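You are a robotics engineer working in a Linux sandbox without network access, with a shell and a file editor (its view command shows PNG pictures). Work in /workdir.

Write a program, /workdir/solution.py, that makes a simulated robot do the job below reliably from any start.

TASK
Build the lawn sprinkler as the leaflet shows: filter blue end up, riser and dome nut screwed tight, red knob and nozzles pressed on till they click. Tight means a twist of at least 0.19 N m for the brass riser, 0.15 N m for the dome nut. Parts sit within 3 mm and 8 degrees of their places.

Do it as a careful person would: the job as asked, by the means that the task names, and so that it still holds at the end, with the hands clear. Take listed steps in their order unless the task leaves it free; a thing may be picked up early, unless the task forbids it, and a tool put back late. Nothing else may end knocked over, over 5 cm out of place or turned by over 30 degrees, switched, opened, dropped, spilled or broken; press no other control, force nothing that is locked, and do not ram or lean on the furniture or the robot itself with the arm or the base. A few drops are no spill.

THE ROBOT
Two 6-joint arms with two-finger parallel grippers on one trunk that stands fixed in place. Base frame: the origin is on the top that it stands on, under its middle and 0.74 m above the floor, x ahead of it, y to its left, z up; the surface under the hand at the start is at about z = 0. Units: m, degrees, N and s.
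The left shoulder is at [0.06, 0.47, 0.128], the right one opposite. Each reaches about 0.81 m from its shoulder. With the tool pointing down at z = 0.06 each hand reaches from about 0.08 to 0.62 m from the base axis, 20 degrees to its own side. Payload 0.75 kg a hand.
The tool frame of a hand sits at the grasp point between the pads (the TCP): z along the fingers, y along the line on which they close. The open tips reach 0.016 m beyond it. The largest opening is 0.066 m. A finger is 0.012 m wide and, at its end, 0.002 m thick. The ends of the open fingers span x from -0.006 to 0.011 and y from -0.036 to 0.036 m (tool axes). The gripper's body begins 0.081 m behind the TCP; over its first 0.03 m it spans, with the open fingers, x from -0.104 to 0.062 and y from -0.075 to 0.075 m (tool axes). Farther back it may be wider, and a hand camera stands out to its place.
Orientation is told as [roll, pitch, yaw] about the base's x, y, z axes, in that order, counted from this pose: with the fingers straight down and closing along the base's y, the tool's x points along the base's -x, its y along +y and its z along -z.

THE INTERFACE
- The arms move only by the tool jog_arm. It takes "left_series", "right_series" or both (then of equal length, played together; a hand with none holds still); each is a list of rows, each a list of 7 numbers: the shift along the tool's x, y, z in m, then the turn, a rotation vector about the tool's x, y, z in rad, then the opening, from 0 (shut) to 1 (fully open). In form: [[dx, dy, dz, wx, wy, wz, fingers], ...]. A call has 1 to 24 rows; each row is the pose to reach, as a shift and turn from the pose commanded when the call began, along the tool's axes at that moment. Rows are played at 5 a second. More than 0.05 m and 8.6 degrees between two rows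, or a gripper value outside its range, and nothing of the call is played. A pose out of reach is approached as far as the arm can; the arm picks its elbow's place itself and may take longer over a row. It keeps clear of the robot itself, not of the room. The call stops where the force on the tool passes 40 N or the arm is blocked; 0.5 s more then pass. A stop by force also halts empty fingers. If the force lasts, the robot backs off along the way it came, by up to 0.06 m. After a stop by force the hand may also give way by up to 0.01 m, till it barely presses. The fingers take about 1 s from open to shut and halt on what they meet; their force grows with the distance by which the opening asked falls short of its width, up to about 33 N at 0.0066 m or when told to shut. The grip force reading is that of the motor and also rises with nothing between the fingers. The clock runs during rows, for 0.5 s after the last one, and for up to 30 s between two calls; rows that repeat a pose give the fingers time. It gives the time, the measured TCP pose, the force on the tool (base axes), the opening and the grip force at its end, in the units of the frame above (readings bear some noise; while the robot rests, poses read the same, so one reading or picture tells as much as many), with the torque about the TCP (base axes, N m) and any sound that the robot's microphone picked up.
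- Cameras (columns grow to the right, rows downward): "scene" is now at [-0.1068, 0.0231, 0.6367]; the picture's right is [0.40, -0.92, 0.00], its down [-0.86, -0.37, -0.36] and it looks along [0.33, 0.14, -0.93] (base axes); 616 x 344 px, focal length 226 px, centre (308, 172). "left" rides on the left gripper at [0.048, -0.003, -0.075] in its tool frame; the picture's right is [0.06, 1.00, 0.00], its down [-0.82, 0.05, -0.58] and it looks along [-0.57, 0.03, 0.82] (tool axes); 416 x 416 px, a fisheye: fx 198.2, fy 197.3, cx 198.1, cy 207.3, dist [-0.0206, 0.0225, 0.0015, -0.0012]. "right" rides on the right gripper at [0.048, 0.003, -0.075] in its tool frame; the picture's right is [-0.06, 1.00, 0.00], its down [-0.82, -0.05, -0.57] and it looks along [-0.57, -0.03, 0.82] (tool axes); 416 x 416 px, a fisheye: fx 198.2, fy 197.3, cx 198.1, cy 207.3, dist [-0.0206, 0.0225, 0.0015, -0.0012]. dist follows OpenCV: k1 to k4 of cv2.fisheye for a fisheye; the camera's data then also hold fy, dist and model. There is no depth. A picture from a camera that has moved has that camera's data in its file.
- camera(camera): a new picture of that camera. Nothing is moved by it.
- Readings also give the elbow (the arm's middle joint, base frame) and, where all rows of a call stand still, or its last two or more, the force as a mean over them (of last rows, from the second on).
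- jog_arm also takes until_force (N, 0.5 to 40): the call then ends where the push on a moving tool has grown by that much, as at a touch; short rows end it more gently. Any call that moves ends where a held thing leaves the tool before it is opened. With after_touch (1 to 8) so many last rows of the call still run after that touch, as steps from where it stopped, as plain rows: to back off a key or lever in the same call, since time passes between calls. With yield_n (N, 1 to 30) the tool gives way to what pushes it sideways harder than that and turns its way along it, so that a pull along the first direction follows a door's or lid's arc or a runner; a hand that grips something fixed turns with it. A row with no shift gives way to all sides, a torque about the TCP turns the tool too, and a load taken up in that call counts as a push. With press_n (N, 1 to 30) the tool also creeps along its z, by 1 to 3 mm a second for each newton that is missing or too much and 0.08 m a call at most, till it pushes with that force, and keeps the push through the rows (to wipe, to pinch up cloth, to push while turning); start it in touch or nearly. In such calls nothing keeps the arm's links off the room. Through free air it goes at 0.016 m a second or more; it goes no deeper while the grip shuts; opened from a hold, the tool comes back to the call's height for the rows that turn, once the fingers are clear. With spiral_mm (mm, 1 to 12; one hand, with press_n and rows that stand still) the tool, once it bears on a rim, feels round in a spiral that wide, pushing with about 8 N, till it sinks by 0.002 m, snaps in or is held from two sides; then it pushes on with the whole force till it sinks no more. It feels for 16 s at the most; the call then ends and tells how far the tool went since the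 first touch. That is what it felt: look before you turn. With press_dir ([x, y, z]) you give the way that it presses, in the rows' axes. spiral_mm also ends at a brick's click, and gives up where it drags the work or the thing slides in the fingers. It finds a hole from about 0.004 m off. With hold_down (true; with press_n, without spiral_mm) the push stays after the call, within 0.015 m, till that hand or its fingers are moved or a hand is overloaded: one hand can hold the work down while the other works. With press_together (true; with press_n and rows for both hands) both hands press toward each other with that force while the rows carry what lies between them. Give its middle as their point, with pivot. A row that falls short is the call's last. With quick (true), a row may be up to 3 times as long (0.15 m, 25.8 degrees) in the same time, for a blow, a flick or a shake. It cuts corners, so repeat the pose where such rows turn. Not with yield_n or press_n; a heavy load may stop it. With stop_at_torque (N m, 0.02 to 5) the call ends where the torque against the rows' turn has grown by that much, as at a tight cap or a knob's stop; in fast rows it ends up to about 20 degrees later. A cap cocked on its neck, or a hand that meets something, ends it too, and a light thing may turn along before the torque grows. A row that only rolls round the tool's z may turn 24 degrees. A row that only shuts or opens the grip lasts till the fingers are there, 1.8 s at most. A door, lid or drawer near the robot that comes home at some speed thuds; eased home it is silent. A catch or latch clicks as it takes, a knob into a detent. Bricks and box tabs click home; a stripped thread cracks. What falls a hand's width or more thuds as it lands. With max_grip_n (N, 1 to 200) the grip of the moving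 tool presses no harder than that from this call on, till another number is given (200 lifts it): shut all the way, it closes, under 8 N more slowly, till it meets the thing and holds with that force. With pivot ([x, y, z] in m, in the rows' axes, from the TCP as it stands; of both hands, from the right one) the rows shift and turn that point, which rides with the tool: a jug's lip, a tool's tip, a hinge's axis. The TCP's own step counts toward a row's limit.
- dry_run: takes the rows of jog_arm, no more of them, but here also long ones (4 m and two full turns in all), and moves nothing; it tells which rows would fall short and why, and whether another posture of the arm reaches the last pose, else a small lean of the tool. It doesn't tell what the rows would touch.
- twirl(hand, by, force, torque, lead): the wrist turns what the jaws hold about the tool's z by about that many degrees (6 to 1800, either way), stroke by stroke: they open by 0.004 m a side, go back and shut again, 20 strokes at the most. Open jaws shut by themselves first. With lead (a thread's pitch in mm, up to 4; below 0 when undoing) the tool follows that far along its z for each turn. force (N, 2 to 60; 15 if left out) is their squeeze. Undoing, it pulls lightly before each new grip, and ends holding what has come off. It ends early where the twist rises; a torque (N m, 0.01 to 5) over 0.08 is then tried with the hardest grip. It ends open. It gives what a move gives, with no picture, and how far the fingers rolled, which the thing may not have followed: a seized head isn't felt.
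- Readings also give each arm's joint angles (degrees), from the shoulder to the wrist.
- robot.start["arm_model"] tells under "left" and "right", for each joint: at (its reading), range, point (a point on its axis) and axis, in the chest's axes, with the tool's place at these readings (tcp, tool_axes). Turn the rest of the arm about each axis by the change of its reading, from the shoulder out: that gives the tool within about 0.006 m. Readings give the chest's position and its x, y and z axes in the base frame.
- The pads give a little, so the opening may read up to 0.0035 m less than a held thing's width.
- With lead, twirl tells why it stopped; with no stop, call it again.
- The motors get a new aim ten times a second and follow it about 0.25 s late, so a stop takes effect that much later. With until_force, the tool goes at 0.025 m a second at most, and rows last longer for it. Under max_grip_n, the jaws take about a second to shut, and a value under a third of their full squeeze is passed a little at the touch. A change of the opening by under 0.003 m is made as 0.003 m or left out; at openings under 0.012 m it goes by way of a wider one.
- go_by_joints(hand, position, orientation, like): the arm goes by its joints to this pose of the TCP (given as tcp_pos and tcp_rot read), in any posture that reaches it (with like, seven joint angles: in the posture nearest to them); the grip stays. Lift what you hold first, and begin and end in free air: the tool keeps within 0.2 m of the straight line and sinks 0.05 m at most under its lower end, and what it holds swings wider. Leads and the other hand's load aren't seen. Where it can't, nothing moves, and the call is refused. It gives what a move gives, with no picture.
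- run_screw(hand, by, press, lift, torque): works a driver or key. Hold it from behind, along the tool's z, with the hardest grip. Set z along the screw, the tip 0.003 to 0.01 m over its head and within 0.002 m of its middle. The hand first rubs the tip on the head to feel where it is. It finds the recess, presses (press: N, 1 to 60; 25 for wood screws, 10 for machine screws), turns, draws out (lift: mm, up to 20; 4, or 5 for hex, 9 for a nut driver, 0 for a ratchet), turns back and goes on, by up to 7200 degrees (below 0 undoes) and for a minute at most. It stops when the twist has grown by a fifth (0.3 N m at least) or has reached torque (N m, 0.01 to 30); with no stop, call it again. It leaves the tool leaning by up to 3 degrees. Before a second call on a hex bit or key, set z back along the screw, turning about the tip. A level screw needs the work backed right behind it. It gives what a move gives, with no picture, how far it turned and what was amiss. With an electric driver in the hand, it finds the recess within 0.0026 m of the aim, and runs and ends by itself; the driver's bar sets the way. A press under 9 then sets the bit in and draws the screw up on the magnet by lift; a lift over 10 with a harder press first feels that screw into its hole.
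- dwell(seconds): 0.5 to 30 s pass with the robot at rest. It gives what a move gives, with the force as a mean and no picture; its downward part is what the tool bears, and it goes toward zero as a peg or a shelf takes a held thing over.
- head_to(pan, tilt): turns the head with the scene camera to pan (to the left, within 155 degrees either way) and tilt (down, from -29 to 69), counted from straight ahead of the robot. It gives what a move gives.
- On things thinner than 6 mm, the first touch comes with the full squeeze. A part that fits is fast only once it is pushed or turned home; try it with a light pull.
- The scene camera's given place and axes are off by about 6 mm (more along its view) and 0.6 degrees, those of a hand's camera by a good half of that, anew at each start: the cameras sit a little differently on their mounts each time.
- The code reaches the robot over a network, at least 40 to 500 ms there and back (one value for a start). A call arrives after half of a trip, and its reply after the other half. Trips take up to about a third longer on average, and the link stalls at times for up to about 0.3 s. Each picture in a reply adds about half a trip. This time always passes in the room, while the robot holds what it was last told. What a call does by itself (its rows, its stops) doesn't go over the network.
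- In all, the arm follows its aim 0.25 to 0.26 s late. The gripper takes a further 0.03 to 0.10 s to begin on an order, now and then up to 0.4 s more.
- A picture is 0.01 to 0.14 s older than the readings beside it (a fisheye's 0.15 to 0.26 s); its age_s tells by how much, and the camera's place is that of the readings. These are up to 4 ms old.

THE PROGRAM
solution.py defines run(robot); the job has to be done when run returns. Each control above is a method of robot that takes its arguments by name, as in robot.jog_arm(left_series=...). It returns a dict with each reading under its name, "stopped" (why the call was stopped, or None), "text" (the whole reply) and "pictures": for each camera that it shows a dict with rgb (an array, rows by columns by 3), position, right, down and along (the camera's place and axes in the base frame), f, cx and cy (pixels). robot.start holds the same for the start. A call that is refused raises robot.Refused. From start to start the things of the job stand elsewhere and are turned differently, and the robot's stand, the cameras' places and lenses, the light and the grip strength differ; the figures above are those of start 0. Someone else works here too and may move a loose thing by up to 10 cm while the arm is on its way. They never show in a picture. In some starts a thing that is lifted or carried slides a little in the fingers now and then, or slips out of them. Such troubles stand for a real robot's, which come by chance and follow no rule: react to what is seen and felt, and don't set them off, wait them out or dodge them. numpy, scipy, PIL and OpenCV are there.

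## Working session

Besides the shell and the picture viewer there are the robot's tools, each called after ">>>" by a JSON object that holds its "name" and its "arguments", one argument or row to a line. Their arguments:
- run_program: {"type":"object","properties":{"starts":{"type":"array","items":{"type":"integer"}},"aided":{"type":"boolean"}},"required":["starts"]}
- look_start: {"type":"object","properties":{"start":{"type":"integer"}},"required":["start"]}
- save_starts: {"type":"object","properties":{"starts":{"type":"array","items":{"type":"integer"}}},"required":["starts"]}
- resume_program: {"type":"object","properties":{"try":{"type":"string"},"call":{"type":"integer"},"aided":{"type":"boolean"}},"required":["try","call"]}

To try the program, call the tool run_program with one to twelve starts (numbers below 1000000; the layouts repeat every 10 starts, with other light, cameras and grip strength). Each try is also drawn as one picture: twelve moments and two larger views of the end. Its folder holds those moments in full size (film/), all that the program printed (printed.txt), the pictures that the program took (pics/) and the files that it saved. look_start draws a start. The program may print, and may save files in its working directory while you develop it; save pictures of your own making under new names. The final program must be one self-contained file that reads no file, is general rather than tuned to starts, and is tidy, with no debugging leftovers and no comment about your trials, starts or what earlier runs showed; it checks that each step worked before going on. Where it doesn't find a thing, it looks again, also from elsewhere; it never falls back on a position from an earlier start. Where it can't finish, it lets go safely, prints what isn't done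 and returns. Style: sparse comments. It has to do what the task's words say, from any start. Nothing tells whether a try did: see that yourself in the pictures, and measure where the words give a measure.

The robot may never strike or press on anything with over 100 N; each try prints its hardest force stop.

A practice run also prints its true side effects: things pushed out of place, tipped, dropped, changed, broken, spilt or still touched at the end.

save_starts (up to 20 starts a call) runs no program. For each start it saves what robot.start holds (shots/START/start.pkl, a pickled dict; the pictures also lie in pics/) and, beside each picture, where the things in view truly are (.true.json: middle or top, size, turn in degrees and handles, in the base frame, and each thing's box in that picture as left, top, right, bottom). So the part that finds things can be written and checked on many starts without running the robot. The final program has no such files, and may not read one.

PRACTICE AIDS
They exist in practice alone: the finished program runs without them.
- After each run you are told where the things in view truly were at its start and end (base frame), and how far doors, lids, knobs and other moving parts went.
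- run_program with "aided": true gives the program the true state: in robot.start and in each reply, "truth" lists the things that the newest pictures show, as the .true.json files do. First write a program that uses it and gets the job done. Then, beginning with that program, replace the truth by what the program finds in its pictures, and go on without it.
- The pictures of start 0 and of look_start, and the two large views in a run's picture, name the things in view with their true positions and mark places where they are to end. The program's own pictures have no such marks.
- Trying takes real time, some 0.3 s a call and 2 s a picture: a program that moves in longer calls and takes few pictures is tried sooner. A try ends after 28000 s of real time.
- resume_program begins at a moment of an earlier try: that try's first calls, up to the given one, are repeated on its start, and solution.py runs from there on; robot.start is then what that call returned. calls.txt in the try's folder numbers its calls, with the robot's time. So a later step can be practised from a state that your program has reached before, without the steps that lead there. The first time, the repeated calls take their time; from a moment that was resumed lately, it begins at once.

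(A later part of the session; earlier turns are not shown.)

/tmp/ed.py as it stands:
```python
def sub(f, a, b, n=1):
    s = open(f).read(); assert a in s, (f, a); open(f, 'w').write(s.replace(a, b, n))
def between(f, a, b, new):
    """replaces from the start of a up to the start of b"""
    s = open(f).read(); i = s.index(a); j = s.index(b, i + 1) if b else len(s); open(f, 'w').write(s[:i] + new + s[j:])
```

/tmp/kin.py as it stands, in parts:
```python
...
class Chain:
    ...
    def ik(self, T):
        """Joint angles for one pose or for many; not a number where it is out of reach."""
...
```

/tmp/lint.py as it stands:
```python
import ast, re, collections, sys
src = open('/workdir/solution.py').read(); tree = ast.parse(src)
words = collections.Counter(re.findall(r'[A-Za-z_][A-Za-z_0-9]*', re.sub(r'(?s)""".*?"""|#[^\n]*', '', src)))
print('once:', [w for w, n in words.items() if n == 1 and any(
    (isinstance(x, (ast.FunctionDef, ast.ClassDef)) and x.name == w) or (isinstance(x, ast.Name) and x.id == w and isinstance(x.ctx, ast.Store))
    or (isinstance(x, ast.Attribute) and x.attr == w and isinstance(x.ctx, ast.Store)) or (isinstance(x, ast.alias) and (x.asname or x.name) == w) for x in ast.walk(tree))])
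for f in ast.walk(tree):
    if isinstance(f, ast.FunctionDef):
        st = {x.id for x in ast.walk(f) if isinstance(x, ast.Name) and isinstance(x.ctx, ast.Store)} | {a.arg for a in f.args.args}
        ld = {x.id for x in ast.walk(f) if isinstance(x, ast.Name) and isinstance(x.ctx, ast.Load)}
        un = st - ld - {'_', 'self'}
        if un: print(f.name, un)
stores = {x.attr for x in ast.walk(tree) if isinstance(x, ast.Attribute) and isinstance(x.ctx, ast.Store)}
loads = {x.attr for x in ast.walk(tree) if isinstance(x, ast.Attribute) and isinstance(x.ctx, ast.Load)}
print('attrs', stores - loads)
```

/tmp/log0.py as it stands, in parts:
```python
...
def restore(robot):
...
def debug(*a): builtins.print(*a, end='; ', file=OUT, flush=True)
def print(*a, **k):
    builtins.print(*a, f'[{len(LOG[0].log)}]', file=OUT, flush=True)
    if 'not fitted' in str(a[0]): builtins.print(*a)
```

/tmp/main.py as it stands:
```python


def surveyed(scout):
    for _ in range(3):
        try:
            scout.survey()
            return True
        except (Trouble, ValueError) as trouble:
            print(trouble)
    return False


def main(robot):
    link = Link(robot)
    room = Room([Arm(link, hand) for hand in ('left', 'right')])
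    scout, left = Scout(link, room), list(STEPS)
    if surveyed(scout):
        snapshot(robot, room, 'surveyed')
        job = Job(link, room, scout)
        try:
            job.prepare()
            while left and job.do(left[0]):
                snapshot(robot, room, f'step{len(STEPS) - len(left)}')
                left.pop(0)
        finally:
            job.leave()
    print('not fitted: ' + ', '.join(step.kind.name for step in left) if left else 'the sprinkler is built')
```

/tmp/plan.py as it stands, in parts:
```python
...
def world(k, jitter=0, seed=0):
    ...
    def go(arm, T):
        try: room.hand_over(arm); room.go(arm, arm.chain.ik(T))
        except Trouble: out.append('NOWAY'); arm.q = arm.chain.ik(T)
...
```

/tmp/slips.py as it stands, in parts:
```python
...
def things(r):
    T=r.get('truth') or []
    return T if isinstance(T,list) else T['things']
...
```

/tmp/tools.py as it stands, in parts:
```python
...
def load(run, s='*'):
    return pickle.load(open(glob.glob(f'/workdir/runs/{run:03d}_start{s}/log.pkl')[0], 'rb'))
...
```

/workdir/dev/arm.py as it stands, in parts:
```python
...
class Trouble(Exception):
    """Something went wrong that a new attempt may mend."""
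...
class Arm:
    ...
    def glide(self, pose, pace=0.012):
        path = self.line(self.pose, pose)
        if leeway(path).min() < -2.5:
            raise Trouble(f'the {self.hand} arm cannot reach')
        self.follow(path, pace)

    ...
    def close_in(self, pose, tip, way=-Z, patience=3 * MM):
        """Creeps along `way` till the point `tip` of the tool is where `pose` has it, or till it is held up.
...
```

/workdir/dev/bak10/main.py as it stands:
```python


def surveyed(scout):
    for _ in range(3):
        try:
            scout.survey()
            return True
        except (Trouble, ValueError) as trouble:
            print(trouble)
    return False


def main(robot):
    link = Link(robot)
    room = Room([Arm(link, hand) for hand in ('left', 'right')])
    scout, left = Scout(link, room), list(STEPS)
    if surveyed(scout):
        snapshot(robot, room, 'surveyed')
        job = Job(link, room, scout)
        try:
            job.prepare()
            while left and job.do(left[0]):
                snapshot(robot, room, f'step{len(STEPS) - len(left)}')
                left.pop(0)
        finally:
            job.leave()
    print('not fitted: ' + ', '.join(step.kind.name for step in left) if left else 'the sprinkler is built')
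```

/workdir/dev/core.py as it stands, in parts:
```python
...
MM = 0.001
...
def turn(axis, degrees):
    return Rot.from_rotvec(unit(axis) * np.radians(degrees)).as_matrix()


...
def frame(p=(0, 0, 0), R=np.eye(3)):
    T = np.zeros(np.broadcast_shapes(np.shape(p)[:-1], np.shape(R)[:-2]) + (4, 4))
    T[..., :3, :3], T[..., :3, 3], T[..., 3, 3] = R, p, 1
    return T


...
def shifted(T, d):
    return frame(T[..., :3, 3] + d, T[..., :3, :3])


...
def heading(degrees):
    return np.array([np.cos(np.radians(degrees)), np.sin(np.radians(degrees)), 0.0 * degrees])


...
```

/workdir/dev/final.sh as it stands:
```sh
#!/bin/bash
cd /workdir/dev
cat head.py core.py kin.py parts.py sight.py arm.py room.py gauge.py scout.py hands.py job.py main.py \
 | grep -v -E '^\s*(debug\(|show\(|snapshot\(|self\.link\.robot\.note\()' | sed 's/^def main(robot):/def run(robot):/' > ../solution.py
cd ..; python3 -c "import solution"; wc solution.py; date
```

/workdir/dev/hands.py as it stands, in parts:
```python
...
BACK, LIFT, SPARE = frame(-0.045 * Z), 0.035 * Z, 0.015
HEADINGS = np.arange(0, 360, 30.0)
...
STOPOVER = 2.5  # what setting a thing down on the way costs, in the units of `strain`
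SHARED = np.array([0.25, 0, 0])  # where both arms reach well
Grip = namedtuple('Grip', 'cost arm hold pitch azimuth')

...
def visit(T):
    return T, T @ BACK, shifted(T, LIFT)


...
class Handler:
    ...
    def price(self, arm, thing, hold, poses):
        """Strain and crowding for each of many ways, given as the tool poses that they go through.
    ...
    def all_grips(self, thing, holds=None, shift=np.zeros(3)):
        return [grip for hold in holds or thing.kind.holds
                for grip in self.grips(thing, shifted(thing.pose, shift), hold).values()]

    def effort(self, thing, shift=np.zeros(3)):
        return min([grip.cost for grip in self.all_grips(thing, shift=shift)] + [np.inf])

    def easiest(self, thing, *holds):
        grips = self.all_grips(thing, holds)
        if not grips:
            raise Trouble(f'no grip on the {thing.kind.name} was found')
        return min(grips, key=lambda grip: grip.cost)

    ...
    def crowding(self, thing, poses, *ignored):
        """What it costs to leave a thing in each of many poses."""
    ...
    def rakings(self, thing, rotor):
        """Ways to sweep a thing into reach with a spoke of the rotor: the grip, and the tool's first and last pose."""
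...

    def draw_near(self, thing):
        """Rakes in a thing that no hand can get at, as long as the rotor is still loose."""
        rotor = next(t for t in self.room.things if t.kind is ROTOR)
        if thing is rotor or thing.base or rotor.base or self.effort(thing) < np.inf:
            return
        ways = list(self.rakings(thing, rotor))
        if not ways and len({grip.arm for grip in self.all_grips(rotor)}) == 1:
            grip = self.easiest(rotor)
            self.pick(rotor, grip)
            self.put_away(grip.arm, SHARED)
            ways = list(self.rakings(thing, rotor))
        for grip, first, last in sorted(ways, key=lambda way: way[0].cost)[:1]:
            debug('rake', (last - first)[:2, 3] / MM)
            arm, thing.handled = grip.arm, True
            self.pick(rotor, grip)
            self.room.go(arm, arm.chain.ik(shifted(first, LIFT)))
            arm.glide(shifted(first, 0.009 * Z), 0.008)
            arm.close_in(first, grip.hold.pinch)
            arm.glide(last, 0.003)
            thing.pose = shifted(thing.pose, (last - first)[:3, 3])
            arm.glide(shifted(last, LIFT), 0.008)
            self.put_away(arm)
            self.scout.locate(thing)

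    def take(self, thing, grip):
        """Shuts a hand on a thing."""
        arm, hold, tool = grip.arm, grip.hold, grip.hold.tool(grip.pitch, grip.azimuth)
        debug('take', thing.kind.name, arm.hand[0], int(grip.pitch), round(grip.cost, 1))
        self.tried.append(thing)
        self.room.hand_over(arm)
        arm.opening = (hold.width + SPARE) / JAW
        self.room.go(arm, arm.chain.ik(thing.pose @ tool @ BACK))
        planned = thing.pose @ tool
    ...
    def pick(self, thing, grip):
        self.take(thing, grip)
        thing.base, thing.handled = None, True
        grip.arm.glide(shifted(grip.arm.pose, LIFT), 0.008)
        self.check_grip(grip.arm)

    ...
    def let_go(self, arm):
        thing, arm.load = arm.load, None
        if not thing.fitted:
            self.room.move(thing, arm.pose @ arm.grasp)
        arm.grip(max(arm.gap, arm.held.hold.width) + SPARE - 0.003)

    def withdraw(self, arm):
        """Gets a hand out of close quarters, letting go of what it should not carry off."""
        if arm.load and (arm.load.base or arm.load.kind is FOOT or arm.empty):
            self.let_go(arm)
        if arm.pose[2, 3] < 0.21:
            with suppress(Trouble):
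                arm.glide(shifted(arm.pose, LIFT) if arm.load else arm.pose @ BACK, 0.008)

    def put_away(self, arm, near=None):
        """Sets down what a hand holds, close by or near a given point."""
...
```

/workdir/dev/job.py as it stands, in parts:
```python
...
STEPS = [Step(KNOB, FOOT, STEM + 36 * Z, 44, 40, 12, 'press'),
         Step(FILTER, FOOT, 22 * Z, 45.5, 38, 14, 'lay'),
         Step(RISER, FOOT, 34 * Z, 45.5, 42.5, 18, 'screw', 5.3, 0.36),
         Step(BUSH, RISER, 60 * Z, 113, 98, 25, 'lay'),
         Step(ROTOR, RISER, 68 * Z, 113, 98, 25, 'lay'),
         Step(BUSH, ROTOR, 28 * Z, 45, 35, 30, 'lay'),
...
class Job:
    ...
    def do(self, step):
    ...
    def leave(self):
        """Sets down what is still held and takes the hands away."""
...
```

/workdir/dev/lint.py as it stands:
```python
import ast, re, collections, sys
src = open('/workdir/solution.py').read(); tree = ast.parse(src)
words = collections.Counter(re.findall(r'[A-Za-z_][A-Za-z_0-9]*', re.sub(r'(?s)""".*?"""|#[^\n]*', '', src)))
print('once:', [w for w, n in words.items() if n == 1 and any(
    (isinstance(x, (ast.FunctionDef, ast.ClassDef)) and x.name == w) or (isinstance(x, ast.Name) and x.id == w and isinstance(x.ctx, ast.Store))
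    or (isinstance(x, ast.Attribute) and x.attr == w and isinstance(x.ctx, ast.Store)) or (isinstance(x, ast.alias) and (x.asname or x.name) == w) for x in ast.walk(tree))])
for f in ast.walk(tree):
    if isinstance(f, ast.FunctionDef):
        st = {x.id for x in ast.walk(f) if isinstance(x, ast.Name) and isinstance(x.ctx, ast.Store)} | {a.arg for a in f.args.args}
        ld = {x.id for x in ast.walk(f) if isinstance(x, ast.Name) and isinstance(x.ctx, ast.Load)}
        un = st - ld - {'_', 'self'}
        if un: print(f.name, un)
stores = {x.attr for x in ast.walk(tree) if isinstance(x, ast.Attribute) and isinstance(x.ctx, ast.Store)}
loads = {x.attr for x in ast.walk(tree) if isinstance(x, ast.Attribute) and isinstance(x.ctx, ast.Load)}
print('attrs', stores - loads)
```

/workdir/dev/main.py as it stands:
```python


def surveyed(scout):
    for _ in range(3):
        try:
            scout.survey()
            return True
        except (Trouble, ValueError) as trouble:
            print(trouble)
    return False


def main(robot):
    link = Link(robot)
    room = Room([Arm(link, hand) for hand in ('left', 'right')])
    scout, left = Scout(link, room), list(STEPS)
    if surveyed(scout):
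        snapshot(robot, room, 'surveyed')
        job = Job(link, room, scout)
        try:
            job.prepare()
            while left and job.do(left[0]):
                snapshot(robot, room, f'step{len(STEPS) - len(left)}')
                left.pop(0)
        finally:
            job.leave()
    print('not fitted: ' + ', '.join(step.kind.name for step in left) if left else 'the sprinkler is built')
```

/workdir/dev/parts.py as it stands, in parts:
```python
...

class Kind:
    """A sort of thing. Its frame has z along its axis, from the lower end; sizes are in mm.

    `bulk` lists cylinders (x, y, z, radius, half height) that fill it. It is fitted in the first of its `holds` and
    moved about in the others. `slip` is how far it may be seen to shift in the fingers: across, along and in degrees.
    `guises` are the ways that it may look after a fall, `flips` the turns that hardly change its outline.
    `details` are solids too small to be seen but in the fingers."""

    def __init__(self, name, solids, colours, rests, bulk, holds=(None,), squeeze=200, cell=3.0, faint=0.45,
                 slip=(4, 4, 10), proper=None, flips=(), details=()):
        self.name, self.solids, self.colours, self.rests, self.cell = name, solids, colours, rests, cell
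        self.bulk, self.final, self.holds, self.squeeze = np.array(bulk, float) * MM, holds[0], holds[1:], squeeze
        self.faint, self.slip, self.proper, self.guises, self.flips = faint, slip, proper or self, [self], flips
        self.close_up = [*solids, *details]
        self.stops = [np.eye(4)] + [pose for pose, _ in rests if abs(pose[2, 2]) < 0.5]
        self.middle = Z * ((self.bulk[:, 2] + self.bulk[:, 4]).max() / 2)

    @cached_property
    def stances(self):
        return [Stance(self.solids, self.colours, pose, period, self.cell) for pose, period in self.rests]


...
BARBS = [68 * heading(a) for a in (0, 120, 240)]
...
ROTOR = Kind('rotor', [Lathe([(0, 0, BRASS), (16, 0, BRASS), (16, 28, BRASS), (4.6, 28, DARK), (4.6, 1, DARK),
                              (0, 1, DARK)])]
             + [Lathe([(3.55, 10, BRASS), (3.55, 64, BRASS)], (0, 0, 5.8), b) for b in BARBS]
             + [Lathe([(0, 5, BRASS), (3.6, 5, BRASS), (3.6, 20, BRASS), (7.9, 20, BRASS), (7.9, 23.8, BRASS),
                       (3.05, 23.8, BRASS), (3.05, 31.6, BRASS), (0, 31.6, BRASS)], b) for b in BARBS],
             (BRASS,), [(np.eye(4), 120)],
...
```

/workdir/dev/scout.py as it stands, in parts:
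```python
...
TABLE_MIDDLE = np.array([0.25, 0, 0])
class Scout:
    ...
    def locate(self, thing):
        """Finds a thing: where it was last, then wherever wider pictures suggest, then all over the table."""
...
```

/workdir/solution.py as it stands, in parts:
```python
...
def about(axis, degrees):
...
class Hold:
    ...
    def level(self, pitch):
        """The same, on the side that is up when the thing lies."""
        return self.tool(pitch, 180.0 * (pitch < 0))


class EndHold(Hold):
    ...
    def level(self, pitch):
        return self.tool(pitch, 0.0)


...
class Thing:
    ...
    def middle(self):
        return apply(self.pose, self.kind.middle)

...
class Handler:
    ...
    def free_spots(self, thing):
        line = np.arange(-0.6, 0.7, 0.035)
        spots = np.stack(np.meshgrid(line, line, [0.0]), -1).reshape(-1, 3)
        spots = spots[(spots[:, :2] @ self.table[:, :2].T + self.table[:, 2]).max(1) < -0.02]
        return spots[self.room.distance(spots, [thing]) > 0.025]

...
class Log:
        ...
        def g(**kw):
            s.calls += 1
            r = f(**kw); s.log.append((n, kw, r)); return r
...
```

```bash
cd /workdir/dev; export PYTHONPATH=$PYTHONPATH:.
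python3 - <<'E'
from ed import *
sub('parts.py', '''class Kind:
''', '''class BarbHold(Hold):
    """Pinching the rotor by the collar of a barb."""

    def __init__(self, barb):
        super().__init__(21, 15.8, 55)
        self.barb = barb * MM

    def tool(self, pitch, azimuth):
        return shifted(super().tool(pitch, azimuth), self.barb)


class Kind:
''')
between('hands.py', '    def draw_near(self, thing):', '    def take(self', '''    def rake(self, thing, rotor):
        ways = list(self.rakings(thing, rotor))
        if not ways and len({grip.arm for grip in self.all_grips(rotor)}) == 1:
            grip = self.easiest(rotor)
            self.pick(rotor, grip)
            self.put_away(grip.arm, TABLE_MIDDLE)
            ways = list(self.rakings(thing, rotor))
        for grip, first, last in sorted(ways, key=lambda way: way[0].cost)[:1]:
            debug('rake', (last - first)[:2, 3] / MM)
            arm, thing.handled = grip.arm, True
            self.pick(rotor, grip)
            self.room.go(arm, arm.chain.ik(shifted(first, LIFT)))
            arm.glide(shifted(first, 0.009 * Z), 0.008)
            arm.close_in(first, grip.hold.pinch)
            arm.glide(last, 0.003)
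            thing.pose = shifted(thing.pose, (last - first)[:3, 3])
            arm.glide(shifted(last, LIFT), 0.008)
            self.put_away(arm)
            self.scout.locate(thing)

    def tow(self, rotor):
        """Drags the rotor by a barb to where its hub can be gripped."""
        grip = self.easiest(rotor, *map(BarbHold, BARBS))
        strokes = np.vstack([length * heading(HEADINGS).T for length in (0.04, 0.07)])
        ends = shifted(rotor.pose, strokes)
        cost = (self.price(grip.arm, rotor, grip.hold, visit(ends @ grip.hold.tool(grip.pitch, grip.azimuth)))
                + self.crowding(rotor, ends) + [self.effort(rotor, stroke) for stroke in strokes])
        if cost.min() == np.inf:
            raise Trouble('there is no place for the rotor')
        debug('tow', strokes[cost.argmin()][:2] / MM)
        try:
            self.take(rotor, grip)
            grip.arm.glide(shifted(grip.arm.pose, strokes[cost.argmin()]), 0.003)
        finally:
            if grip.arm.load:
                self.let_go(grip.arm)
        self.withdraw(grip.arm)
        self.scout.locate(rotor)

    def draw_near(self, thing):
        """Gets a thing that no hand can grip into reach, as long as the rotor is still loose."""
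        rotor = next(t for t in self.room.things if t.kind is ROTOR)
        if thing.base or rotor.base or self.effort(thing) < np.inf:
            return
        if self.effort(rotor) == np.inf:
            self.tow(rotor)
        if thing is not rotor:
            self.rake(thing, rotor)

''')
sub('hands.py', "SHARED = np.array([0.25, 0, 0])  # where both arms reach well\n", "")
E
grep -n "^BARBS\|^def heading" -A3 parts.py core.py | head -14; grep -n "^def shifted" -A6 core.py
cat > /tmp/t.py <<'E'
from plan import *
bad = pickle.load(open('/tmp/bad.pkl', 'rb'))
cases = [(k, i, pose) for k, i, pose, tag in bad if tag == 'none']
for k, i, pose in cases + [(6, None, frame([-0.055, -0.18, 0], turn(Z, 146 + 180)))]:
    link, room = world(k); H = Job(link, room, None).hands
    rotor = next(t for t in room.things if t.kind is ROTOR)
    if i is not None and room.things[i] is not rotor: continue
    rotor.pose = pose
    try: grip = H.easiest(rotor, *map(BarbHold, BARBS))
    except Trouble as e: print(k, pose[:2, 3], e); continue
    strokes = np.vstack([length * heading(HEADINGS).T for length in (0.04, 0.07)])
    ends = shifted(rotor.pose, strokes)
    cost = (H.price(grip.arm, rotor, grip.hold, visit(ends @ grip.hold.tool(grip.pitch, grip.azimuth))) + H.crowding(rotor, ends) + [H.effort(rotor, s) for s in strokes])
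    print(k, pose[:2, 3], grip.cost, grip.pitch, grip.azimuth, strokes[cost.argmin()], cost.min())
E
python3 /tmp/t.py; cat resume.py; grep -n "" /workdir/runs/046_start76/calls.txt | sed -n '1,3p'; tail -3 /workdir/runs/046_start76/calls.txt | cut -c1-200
```

```text
parts.py:122:BARBS = [68 * heading(a) for a in (0, 120, 240)]
parts.py-123-
parts.py-124-FOOT = Kind('foot', [
parts.py-125-    Lathe([(0, 0, GREEN), (85, 0, GREEN), (85, 6.2, GREEN), (21, 24, GREEN), (21, 34, GREEN), (10.6, 34, GREEN),
--
core.py:73:def heading(degrees):
core.py-74-    return np.array([np.cos(np.radians(degrees)), np.sin(np.radians(degrees)), 0.0 * degrees])
core.py-75-
core.py-76-
48:def shifted(T, d):
49-    return frame(T[..., :3, 3] + d, T[..., :3, :3])
50-
51-
52-def difference(A, B):
53-    """Shift and rotation vector that lead from pose B to pose A."""
54-    return np.concatenate([A[..., :3, 3] - B[..., :3, 3],
6 [-0.05 -0.23] 1.9282861791422123 -40.0 30.0 [0.07 0.   0.  ] 3.7315454410087416
8 [-0.09  0.28] 2.810146834527989 55.0 220.0 [ 0.06 -0.04  0.  ] 5.601003790044814
8 [-0.08  0.24] 3.058528231336231 55.0 230.0 [0.07 0.   0.  ] 5.346110233936436
8 [-0.07  0.26] 2.6759087896741693 -45.0 50.0 [ 0.06 -0.04  0.  ] 4.782160176482634
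6 [-0.06 -0.18] 2.172888028120291 -45.0 20.0 [0.07 0.   0.  ] 3.895498367530797
"""usage: resume.py run start name  -> writes /workdir/dev/state.py and prints the call number"""
from tools import *
import sys, base64, zlib
L = load(int(sys.argv[1]), sys.argv[2]); st = dict(state(L, sys.argv[3] if len(sys.argv) > 3 else None))
def plain(v):
    if isinstance(v, np.ndarray): return ('np', v.tolist())
    if isinstance(v, np.generic): return v.item()
    if isinstance(v, dict): return {k: plain(x) for k, x in v.items()}
    if isinstance(v, (list, tuple)): return [plain(x) for x in v]
    return v
open('/workdir/dev/state.py', 'w').write('STATE = ' + repr(plain(st)) + '\n')
print('resume', glob.glob(f'/workdir/runs/{int(sys.argv[1]):03d}_start{sys.argv[2]}')[0], 'call', st['call'], st['name'])
1:1 0.9 s go_by_joints
2:2 1.7 s go_by_joints
3:3 1.8 s camera
626 1174.2 s camera
627 1178.5 s jog_arm
628 1183.0 s jog_arm
```

```bash
cd /workdir/dev; export PYTHONPATH=$PYTHONPATH:.; cat mk.sh; grep -l STATE *.py; grep -n "STATE" -B3 -A22 log0.py | head -70; python3 resume.py 46 76 step3
```

```text
#!/bin/bash
cd /workdir/dev; cat core.py kin.py parts.py sight.py arm.py room.py gauge.py scout.py hands.py job.py "$@" log0.py > ../solution.py; cd ..; python3 -c "import solution"; date
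log0.py
resume.py
state.py
25-    if isinstance(v, list): return [unplain(x) for x in v]
26-    return v
27-def restore(robot):
28:    st = unplain(STATE); link = Link(robot); arms = []
29-    robot.calls = st['call']
30-    kinds = {k.name: k for k in (FOOT, KNOB, FILTER, RISER, BUSH, ROTOR, NUT, NOZZLE, BOARD)}
31-    for hand, d in zip(('left', 'right'), st['arms']):
32-        link.reading = dict(robot.start, pictures={hand: dict(rgb=np.full((8, 8, 3), 99), position=[0, 0, 0], right=X, down=Y, along=Z, f=1, cx=1, cy=1)})
33-        a = Arm(link, hand); a.chain = Chain(d['shoulder'], a.stated.sense)
34-        for k in ('offset', 'mount', 'aim', 'slack', 'opening'): setattr(a, k, d[k])
35-        arms.append(a)
36-    room = Room(arms); room.leaflet = st['leaflet']
37-    for d in st['things']:
38-        t = Thing(kinds[d['kind']], d['pose']); vars(t).update({k: v for k, v in d.items() if k != 'kind'}); room.things.append(t)
39-    for t in room.things: t.base = None if t.base is None else room.things[t.base]
40-    return link, room, Scout(link, room), st['more']
41-def truth(robot, name):
42-    T = next(r['truth'] for n, kw, r in robot.log[::-1] if r.get('truth'))
43-    return [(t['centre'], t['yaw'], t['tilt']) for t in (T if isinstance(T, list) else T['things']) if name in t['name']]
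44-def show(arm, *names):
45-    r = arm.link.reading
46-    if not r.get('truth'): return
47-    T = r['truth'] if isinstance(r['truth'], list) else r['truth']['things']
48-    debug(*[(*(np.array(t['centre']) * 1000).round().astype(int).tolist(), int(t['yaw']), t['tilt']) for n in names for t in T if n in t['name'] and (t['centre'][2] > 0.02)])
49-import builtins
50-OUT = open('debug.txt', 'w') if __name__ != 'solution' else None
resume /workdir/runs/046_start76 call 546 step3
```

```bash
cd /workdir/dev; cat > r1.py <<'E'


def main(robot):
    link, room, scout, more = restore(robot)
    job = Job(link, room, scout)
    job.do(STEPS[4])
    job.leave()
E
./mk.sh main.py r1.py state.py
```

```text
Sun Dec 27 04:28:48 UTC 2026
```

>>> {"name": "resume_program", "arguments": {
  "try": "runs/046_start76",
  "call": 546,
  "aided": true
}}

```text
start 76: the program ran to its end; ended at 1101 s after 98 calls; force stops 0; side effects: none; picture: runs/047_start76/film.png
truly, at the start (base frame, m): sprinkler foot middle [0.191, 0.141, 0.023], turned -138.0 degrees; water filter middle [0.287, 0.236, 0.018], turned 124.0 degrees; nylon bush middle [0.398, 0.469, 0.018], turned -112.0 degrees; nylon bush middle [0.38, 0.423, 0.018], turned -112.0 degrees; sprinkler rotor middle [0.028, -0.174, 0.016], turned 146.0 degrees; brass riser middle [0.141, 0.334, 0.013], turned -4.0 degrees; spray nozzle middle [0.037, 0.165, 0.008], turned -126.0 degrees; spray nozzle middle [-0.019, 0.211, 0.008], turned 99.0 degrees; spray nozzle middle [0.093, -0.022, 0.008], turned -139.0 degrees; dome nut middle [0.191, 0.42, 0.012], turned -55.0 degrees; flow knob middle [0.442, 0.353, 0.008], turned 166.0 degrees; parts board middle [0.379, 0.421, 0.01], turned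 -112.0 degrees; leaflet middle [0.525, 0.07, 0.133], turned -151.0 degrees
truly, at the end (base frame, m): sprinkler foot middle [0.191, 0.142, 0.023], turned -137.0 degrees; nylon bush middle [0.38, 0.423, 0.018], turned -111.0 degrees; sprinkler rotor middle [0.19, 0.156, 0.118], turned 90.0 degrees; brass riser middle [0.206, 0.156, 0.091], turned -179.0 degrees; spray nozzle middle [0.305, 0.31, 0.008], turned 91.0 degrees; spray nozzle middle [0.342, 0.239, 0.008], turned 0.0 degrees; spray nozzle middle [0.093, -0.022, 0.008], turned -139.0 degrees; dome nut middle [0.191, 0.42, 0.012], turned -55.0 degrees; flow knob middle [0.161, 0.114, 0.044], turned 163.0 degrees
```

```bash
cd /workdir; cut -c1-600 runs/047_start76/debug.txt
```

```text
tow [70.  0.]; take rotor r -40 2.0; take rotor r -40 2.2; set [21. -4.] up; take rotor l -10 1.1; gate [ 0.  -0.4]; left [-0.1 -0.3 -0.4]; (190, 156, 118, 90, 0) (191, 142, 23, -137, 0); rise -0.7 0.8; the rotor is in place [179]
```

View /workdir/runs/047_start76/film.png

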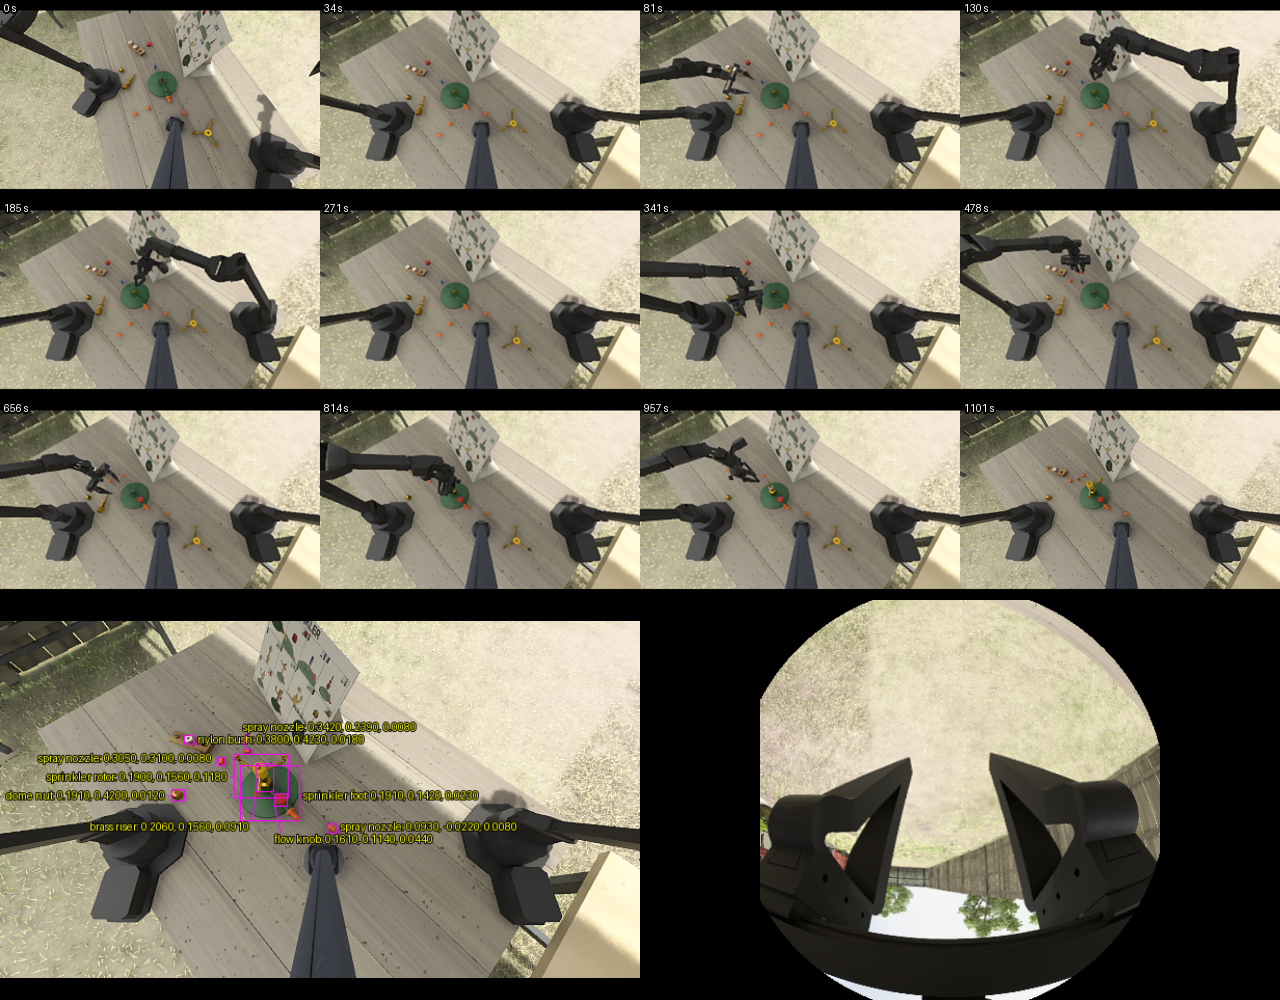

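```bash
cd /workdir/dev; export PYTHONPATH=$PYTHONPATH:.; ./final.sh; python3 lint.py; awk 'length>120' ../solution.py; grep -n "debug\|note(\|truth\|open(\|snapshot\|show(" ../solution.py; head -30 ../solution.py
cat > mc4.py <<'E'
from plan import *
bad = pickle.load(open('/tmp/bad.pkl', 'rb'))
for k, i, pose, tag in bad:
    link, room = world(k); H = Job(link, room, None).hands
    rotor = next(t for t in room.things if t.kind is ROTOR); thing = room.things[i]
    if tag != 'none' or thing is rotor: continue
    thing.pose = pose
    res = 'rake' if next(H.rakings(thing, rotor), None) else None
    if not res and len({g.arm for g in H.all_grips(rotor)}) == 1:
        grip = H.easiest(rotor); arm = grip.arm
        places = frame(H.free_spots(rotor)[:, None], about('z', HEADINGS)).reshape(-1, 4, 4)
        cost = H.price(arm, rotor, grip.hold, visit(places @ grip.hold.level(grip.pitch))) + H.crowding(rotor, places) + 3 * np.linalg.norm(places[:, :3, 3] - TABLE_MIDDLE, axis=1)
        rotor.pose = places[cost.argmin()]
        res = ('shift+rake' if next(H.rakings(thing, rotor), None) else 'NONE after shift') + str(rotor.pose[:2, 3].round(2)) + str({g.arm.hand for g in H.all_grips(rotor)})
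    print(k, thing.kind.name, thing.middle[:2].round(3), res, flush=True)
E
nohup python3 mc4.py > /tmp/mc4.txt 2>&1 &
```

```text
  2248  13497 109754 solution.py
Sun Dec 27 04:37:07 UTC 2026
once: []
contour {'o'}
slip_on {'step', 'seat'}
attrs set()
"""Builds the lawn sprinkler.

Both arms are first calibrated on pictures of the foot. Each part is then found by fitting a model of it to the
pictures, picked up, turned over if need be, fitted in the leaflet's order and checked by sight, click or twist.
"""
from collections import namedtuple
from contextlib import contextmanager, suppress
from copy import copy
from functools import cached_property, partial
from itertools import product

import cv2
import numpy as np
from scipy.optimize import least_squares
from scipy.spatial import ConvexHull
from scipy.spatial.transform import Rotation as Rot

X, Y, Z = np.eye(3)
DOWN = np.diag([-1.0, 1.0, -1.0])
MM = 0.001


# ---------------------------------------------------------------- geometry

def unit(v):
    v = np.asarray(v, float)
    return v / np.maximum(np.linalg.norm(v, axis=-1, keepdims=True), 1e-12)


def turn(axis, degrees):
```

>>> {"name": "run_program", "arguments": {
  "starts": [100,102,104,105,107,108,109,111]
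}}

```text
start 100: the program ran to its end; ended at 1846 s after 982 calls; force stops 0; side effects: none; picture: runs/048_start100/film.png
truly, at the start (base frame, m): sprinkler foot middle [0.157, 0.073, 0.023], turned -90.0 degrees; water filter middle [0.09, -0.241, 0.018], turned -89.0 degrees; nylon bush middle [0.354, -0.164, 0.018], turned 108.0 degrees; nylon bush middle [0.339, -0.117, 0.018], turned 108.0 degrees; sprinkler rotor middle [0.313, 0.336, 0.016], turned -76.0 degrees; brass riser middle [0.03, -0.11, 0.013], turned -17.0 degrees; spray nozzle middle [0.278, 0.195, 0.008], turned -6.0 degrees; spray nozzle middle [0.196, 0.524, 0.008], turned 153.0 degrees; spray nozzle middle [0.201, 0.211, 0.008], turned 16.0 degrees; dome nut middle [0.346, 0.085, 0.012], turned -105.0 degrees; flow knob middle [0.216, -0.259, 0.008], turned -132.0 degrees; parts board middle [0.338, -0.115, 0.01], turned 108.0 degrees
truly, at the end (base frame, m): sprinkler foot middle [0.196, 0.073, 0.023], turned -89.0 degrees; nylon bush middle [0.195, 0.094, 0.134], turned 81.0 degrees; sprinkler rotor middle [0.2, 0.111, 0.118], turned -17.0 degrees; brass riser middle [0.196, 0.094, 0.091], turned 180.0 degrees; spray nozzle middle [0.214, 0.16, 0.137], turned 45.0 degrees; spray nozzle middle [0.129, 0.079, 0.137], turned 71.0 degrees; spray nozzle middle [0.242, 0.045, 0.137], turned 40.0 degrees; dome nut middle [0.196, 0.094, 0.151], turned 103.0 degrees; flow knob middle [0.196, 0.032, 0.044], turned -172.0 degrees
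the red knob is in place
the filter is in place
the riser is in place
the bush is in place
the rotor is in place
the bush is in place
the dome nut is in place
the nozzle is in place
the nozzle is in place
the nozzle is in place
the sprinkler is built

start 102: the program ran to its end; ended at 1950 s after 1210 calls; force stops 0; side effects: none; picture: runs/048_start102/film.png
truly, at the start (base frame, m): sprinkler foot middle [0.296, 0.021, 0.023], turned 43.0 degrees; water filter middle [0.681, -0.211, 0.018], turned -162.0 degrees; nylon bush middle [0.628, -0.181, 0.018], turned 96.0 degrees; nylon bush middle [0.623, -0.132, 0.018], turned 96.0 degrees; sprinkler rotor middle [0.11, 0.235, 0.016], turned -124.0 degrees; brass riser middle [0.376, -0.125, 0.013], turned -168.0 degrees; spray nozzle middle [0.486, 0.055, 0.008], turned -156.0 degrees; spray nozzle middle [0.387, 0.159, 0.008], turned -126.0 degrees; spray nozzle middle [0.138, 0.115, 0.008], turned 35.0 degrees; dome nut middle [0.52, -0.396, 0.012], turned -43.0 degrees; flow knob middle [0.461, -0.276, 0.008], turned 24.0 degrees; parts board middle [0.622, -0.13, 0.01], turned 96.0 degrees
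truly, at the end (base frame, m): sprinkler foot middle [0.296, 0.021, 0.023], turned 43.0 degrees; nylon bush middle [0.28, 0.007, 0.098], turned -171.0 degrees; sprinkler rotor middle [0.297, 0.01, 0.118], turned -80.0 degrees; brass riser middle [0.281, 0.007, 0.091], turned 119.0 degrees; spray nozzle middle [0.257, -0.057, 0.137], turned 179.0 degrees; spray nozzle middle [0.237, 0.059, 0.137], turned 47.0 degrees; spray nozzle middle [0.347, 0.019, 0.137], turned -25.0 degrees; dome nut middle [0.281, 0.007, 0.151], turned -169.0 degrees; flow knob middle [0.326, 0.049, 0.044], turned 24.0 degrees
the red knob is in place
the filter is in place
the riser is in place
the bush is in place
the rotor is in place
the bush is in place
the dome nut is in place
the nozzle is in place
the nozzle is in place
the nozzle is in place
the sprinkler is built

start 104: the program ran to its end; ended at 2162 s after 1202 calls; force stops 0; side effects: none; picture: runs/048_start104/film.png
truly, at the start (base frame, m): sprinkler foot middle [0.418, 0.098, 0.023], turned 34.0 degrees; water filter middle [0.279, 0.137, 0.007], turned -26.0 degrees; nylon bush middle [0.22, -0.199, 0.018], turned 35.0 degrees; nylon bush middle [0.261, -0.17, 0.018], turned 35.0 degrees; sprinkler rotor middle [0.5, 0.338, 0.016], turned 36.0 degrees; brass riser middle [0.278, -0.008, 0.013], turned -57.0 degrees; spray nozzle middle [0.43, -0.111, 0.008], turned 7.0 degrees; spray nozzle middle [0.658, 0.294, 0.008], turned -145.0 degrees; spray nozzle middle [0.662, 0.212, 0.008], turned 27.0 degrees; dome nut middle [0.176, -0.021, 0.012], turned 37.0 degrees; flow knob middle [0.191, 0.107, 0.008], turned -102.0 degrees; parts board middle [0.263, -0.169, 0.01], turned 35.0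 degrees
truly, at the end (base frame, m): sprinkler foot middle [0.415, 0.096, 0.023], turned 32.0 degrees; nylon bush middle [0.398, 0.085, 0.134], turned 95.0 degrees; sprinkler rotor middle [0.415, 0.088, 0.118], turned -79.0 degrees; brass riser middle [0.397, 0.085, 0.091], turned 179.0 degrees; spray nozzle middle [0.376, 0.02, 0.137], turned -4.0 degrees; spray nozzle middle [0.464, 0.098, 0.137], turned 21.0 degrees; spray nozzle middle [0.353, 0.136, 0.137], turned 120.0 degrees; dome nut middle [0.397, 0.085, 0.151], turned -156.0 degrees; flow knob middle [0.45, 0.118, 0.044], turned -43.0 degrees
the red knob is in place
the filter sits askew in the fingers
the filter sits askew in the fingers
the filter sits askew in the fingers
the filter is in place
the riser is in place
the bush is in place
the rotor is in place
the bush is in place
the dome nut is in place
the nozzle is in place
the nozzle is in place
the nozzle is in place
the sprinkler is built

start 105: the program ran to its end; ended at 2201 s after 1150 calls; force stops 0; side effects: none; picture: runs/048_start105/film.png
truly, at the start (base frame, m): sprinkler foot middle [0.318, 0.022, 0.023], turned -44.0 degrees; water filter middle [0.299, -0.126, 0.018], turned -99.0 degrees; nylon bush middle [0.531, -0.18, 0.018], turned 127.0 degrees; nylon bush middle [0.501, -0.139, 0.018], turned 127.0 degrees; sprinkler rotor middle [0.133, 0.171, 0.016], turned -128.0 degrees; brass riser middle [0.518, -0.263, 0.013], turned -54.0 degrees; spray nozzle middle [0.16, 0.34, 0.008], turned 23.0 degrees; spray nozzle middle [0.075, 0.01, 0.008], turned -69.0 degrees; spray nozzle middle [0.099, 0.345, 0.008], turned 23.0 degrees; dome nut middle [0.598, -0.139, 0.012], turned 161.0 degrees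; flow knob middle [0.397, -0.219, 0.008], turned -31.0 degrees; leaflet middle [0.183, -0.297, 0.133], turned 150.0 degrees
truly, at the end (base frame, m): sprinkler foot middle [0.318, 0.022, 0.023], turned -44.0 degrees; nylon bush middle [0.302, 0.037, 0.134], turned 170.0 degrees; sprinkler rotor middle [0.318, 0.031, 0.118], turned -111.0 degrees; brass riser middle [0.303, 0.037, 0.091], turned -179.0 degrees; spray nozzle middle [0.249, -0.005, 0.137], turned 93.0 degrees; spray nozzle middle [0.291, 0.104, 0.137], turned -24.0 degrees; spray nozzle middle [0.365, 0.013, 0.137], turned 110.0 degrees; dome nut middle [0.303, 0.037, 0.151], turned -69.0 degrees; flow knob middle [0.347, -0.006, 0.044], turned -110.0 degrees
the red knob is in place
the filter is in place
the riser is in place
the bush is in place
the rotor is in place
the bush is in place
the left arm was held up: stopped in row 6 (left hand): the held thing left the tool; the commanded pose is now the measured one
the dome nut is in place
the nozzle is in place
the nozzle is in place
the nozzle is in place
the sprinkler is built

start 107: the program ran to its end; ended at 2001 s after 1021 calls; force stops 0; side effects: none; picture: runs/048_start107/film.png
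truly, at the start (base frame, m): sprinkler foot middle [0.302, -0.095, 0.023], turned 24.0 degrees; water filter middle [0.163, -0.352, 0.018], turned 169.0 degrees; nylon bush middle [0.219, -0.385, 0.018], turned 84.0 degrees; nylon bush middle [0.225, -0.335, 0.018], turned 84.0 degrees; sprinkler rotor middle [0.068, 0.188, 0.016], turned 74.0 degrees; brass riser middle [0.076, -0.098, 0.013], turned 77.0 degrees; spray nozzle middle [0.219, 0.138, 0.008], turned -140.0 degrees; spray nozzle middle [0.127, 0.073, 0.008], turned 66.0 degrees; spray nozzle middle [0.203, 0.298, 0.008], turned 24.0 degrees; dome nut middle [0.252, -0.472, 0.012], turned 35.0 degrees; flow knob middle [0.299, -0.384, 0.008], turned 164.0 degrees; parts board middle [0.225, -0.333, 0.01], turned 84.0 degrees
truly, at the end (base frame, m): sprinkler foot middle [0.302, -0.094, 0.023], turned 24.0 degrees; sprinkler rotor middle [0.273, -0.117, 0.118], turned 147.0 degrees; brass riser middle [0.283, -0.103, 0.091], turned 62.0 degrees; spray nozzle middle [0.245, -0.16, 0.137], turned -4.0 degrees; spray nozzle middle [0.349, -0.105, 0.137], turned -60.0 degrees; spray nozzle middle [0.251, -0.043, 0.137], turned 9.0 degrees; dome nut middle [0.283, -0.103, 0.151], turned 173.0 degrees; flow knob middle [0.339, -0.077, 0.044], turned 164.0 degrees
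the red knob is in place
the filter is in place
the riser is in place
the bush is in place
the rotor is in place
the bush is in place
the dome nut is in place
the nozzle is in place
the nozzle is in place
the nozzle is in place
the sprinkler is built

start 108: the program ran to its end; ended at 1994 s after 1215 calls; force stops 0; side effects: none; picture: runs/048_start108/film.png
truly, at the start (base frame, m): sprinkler foot middle [0.291, 0.113, 0.023], turned -103.0 degrees; water filter middle [0.038, -0.141, 0.018], turned -26.0 degrees; nylon bush middle [0.108, -0.168, 0.018], turned 92.0 degrees; nylon bush middle [0.107, -0.118, 0.018], turned 92.0 degrees; sprinkler rotor middle [0.009, 0.271, 0.016], turned 147.0 degrees; brass riser middle [0.287, -0.371, 0.013], turned -149.0 degrees; spray nozzle middle [0.215, 0.282, 0.008], turned 121.0 degrees; spray nozzle middle [0.06, 0.124, 0.008], turned -175.0 degrees; spray nozzle middle [0.321, 0.274, 0.008], turned 87.0 degrees; dome nut middle [0.193, -0.333, 0.012], turned 75.0 degrees; flow knob middle [-0.008, -0.297, 0.008], turned 178.0 degrees
truly, at the end (base frame, m): sprinkler foot middle [0.291, 0.113, 0.023], turned -103.0 degrees; nylon bush middle [0.295, 0.134, 0.134], turned 126.0 degrees; sprinkler rotor middle [0.294, 0.117, 0.118], turned 176.0 degrees; brass riser middle [0.295, 0.133, 0.091], turned -120.0 degrees; spray nozzle middle [0.239, 0.172, 0.137], turned 67.0 degrees; spray nozzle middle [0.29, 0.066, 0.137], turned 20.0 degrees; spray nozzle middle [0.356, 0.164, 0.137], turned 88.0 degrees; dome nut middle [0.295, 0.133, 0.151], turned 20.0 degrees; flow knob middle [0.281, 0.073, 0.044], turned 128.0 degrees
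the red knob is in place
the filter is in place
the riser is in place
the bush is in place
the rotor is in place
the bush is in place
the dome nut is in place
the nozzle is in place
the nozzle is in place
the nozzle is in place
the sprinkler is built

start 109: the program ran to its end; ended at 2442 s after 1244 calls; force stops 0; side effects: none; picture: runs/048_start109/film.png
truly, at the start (base frame, m): sprinkler foot middle [0.392, 0.111, 0.023], turned 42.0 degrees; water filter middle [0.517, -0.015, 0.018], turned -118.0 degrees; nylon bush middle [0.146, -0.129, 0.018], turned 73.0 degrees; nylon bush middle [0.161, -0.081, 0.018], turned 73.0 degrees; sprinkler rotor middle [0.479, 0.415, 0.016], turned -113.0 degrees; brass riser middle [0.149, -0.26, 0.013], turned 157.0 degrees; spray nozzle middle [0.609, 0.204, 0.008], turned 141.0 degrees; spray nozzle middle [0.315, 0.211, 0.008], turned 143.0 degrees; spray nozzle middle [0.663, 0.076, 0.008], turned 43.0 degrees; dome nut middle [0.47, 0.007, 0.012], turned -120.0 degrees; flow knob middle [0.203, 0.071, 0.008], turned 150.0 degrees; parts board middle [0.161, -0.079, 0.01], turned 73.0 degrees; leaflet middle [0.142, 0.254, 0.133], turned 38.0 degrees
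truly, at the end (base frame, m): sprinkler foot middle [0.391, 0.111, 0.023], turned 41.0 degrees; sprinkler rotor middle [0.369, 0.082, 0.118], turned 158.0 degrees; brass riser middle [0.375, 0.097, 0.091], turned -122.0 degrees; spray nozzle middle [0.334, 0.151, 0.137], turned 126.0 degrees; spray nozzle middle [0.443, 0.106, 0.137], turned -136.0 degrees; spray nozzle middle [0.349, 0.034, 0.137], turned -9.0 degrees; dome nut middle [0.375, 0.097, 0.151], turned 39.0 degrees; flow knob middle [0.422, 0.138, 0.044], turned -178.0 degrees
the red knob is in place
the filter is in place
the riser is in place
the bush is in place
the rotor is in place
the bush is in place
the dome nut is in place
the nozzle is in place
the nozzle is in place
the nozzle is not where it was
the right arm was held up: stopped in row 11 (right hand): the held thing left the tool; the commanded pose is now the measured one
the nozzle is in place
the sprinkler is built

start 111: the simulator could not run this start; take another
```

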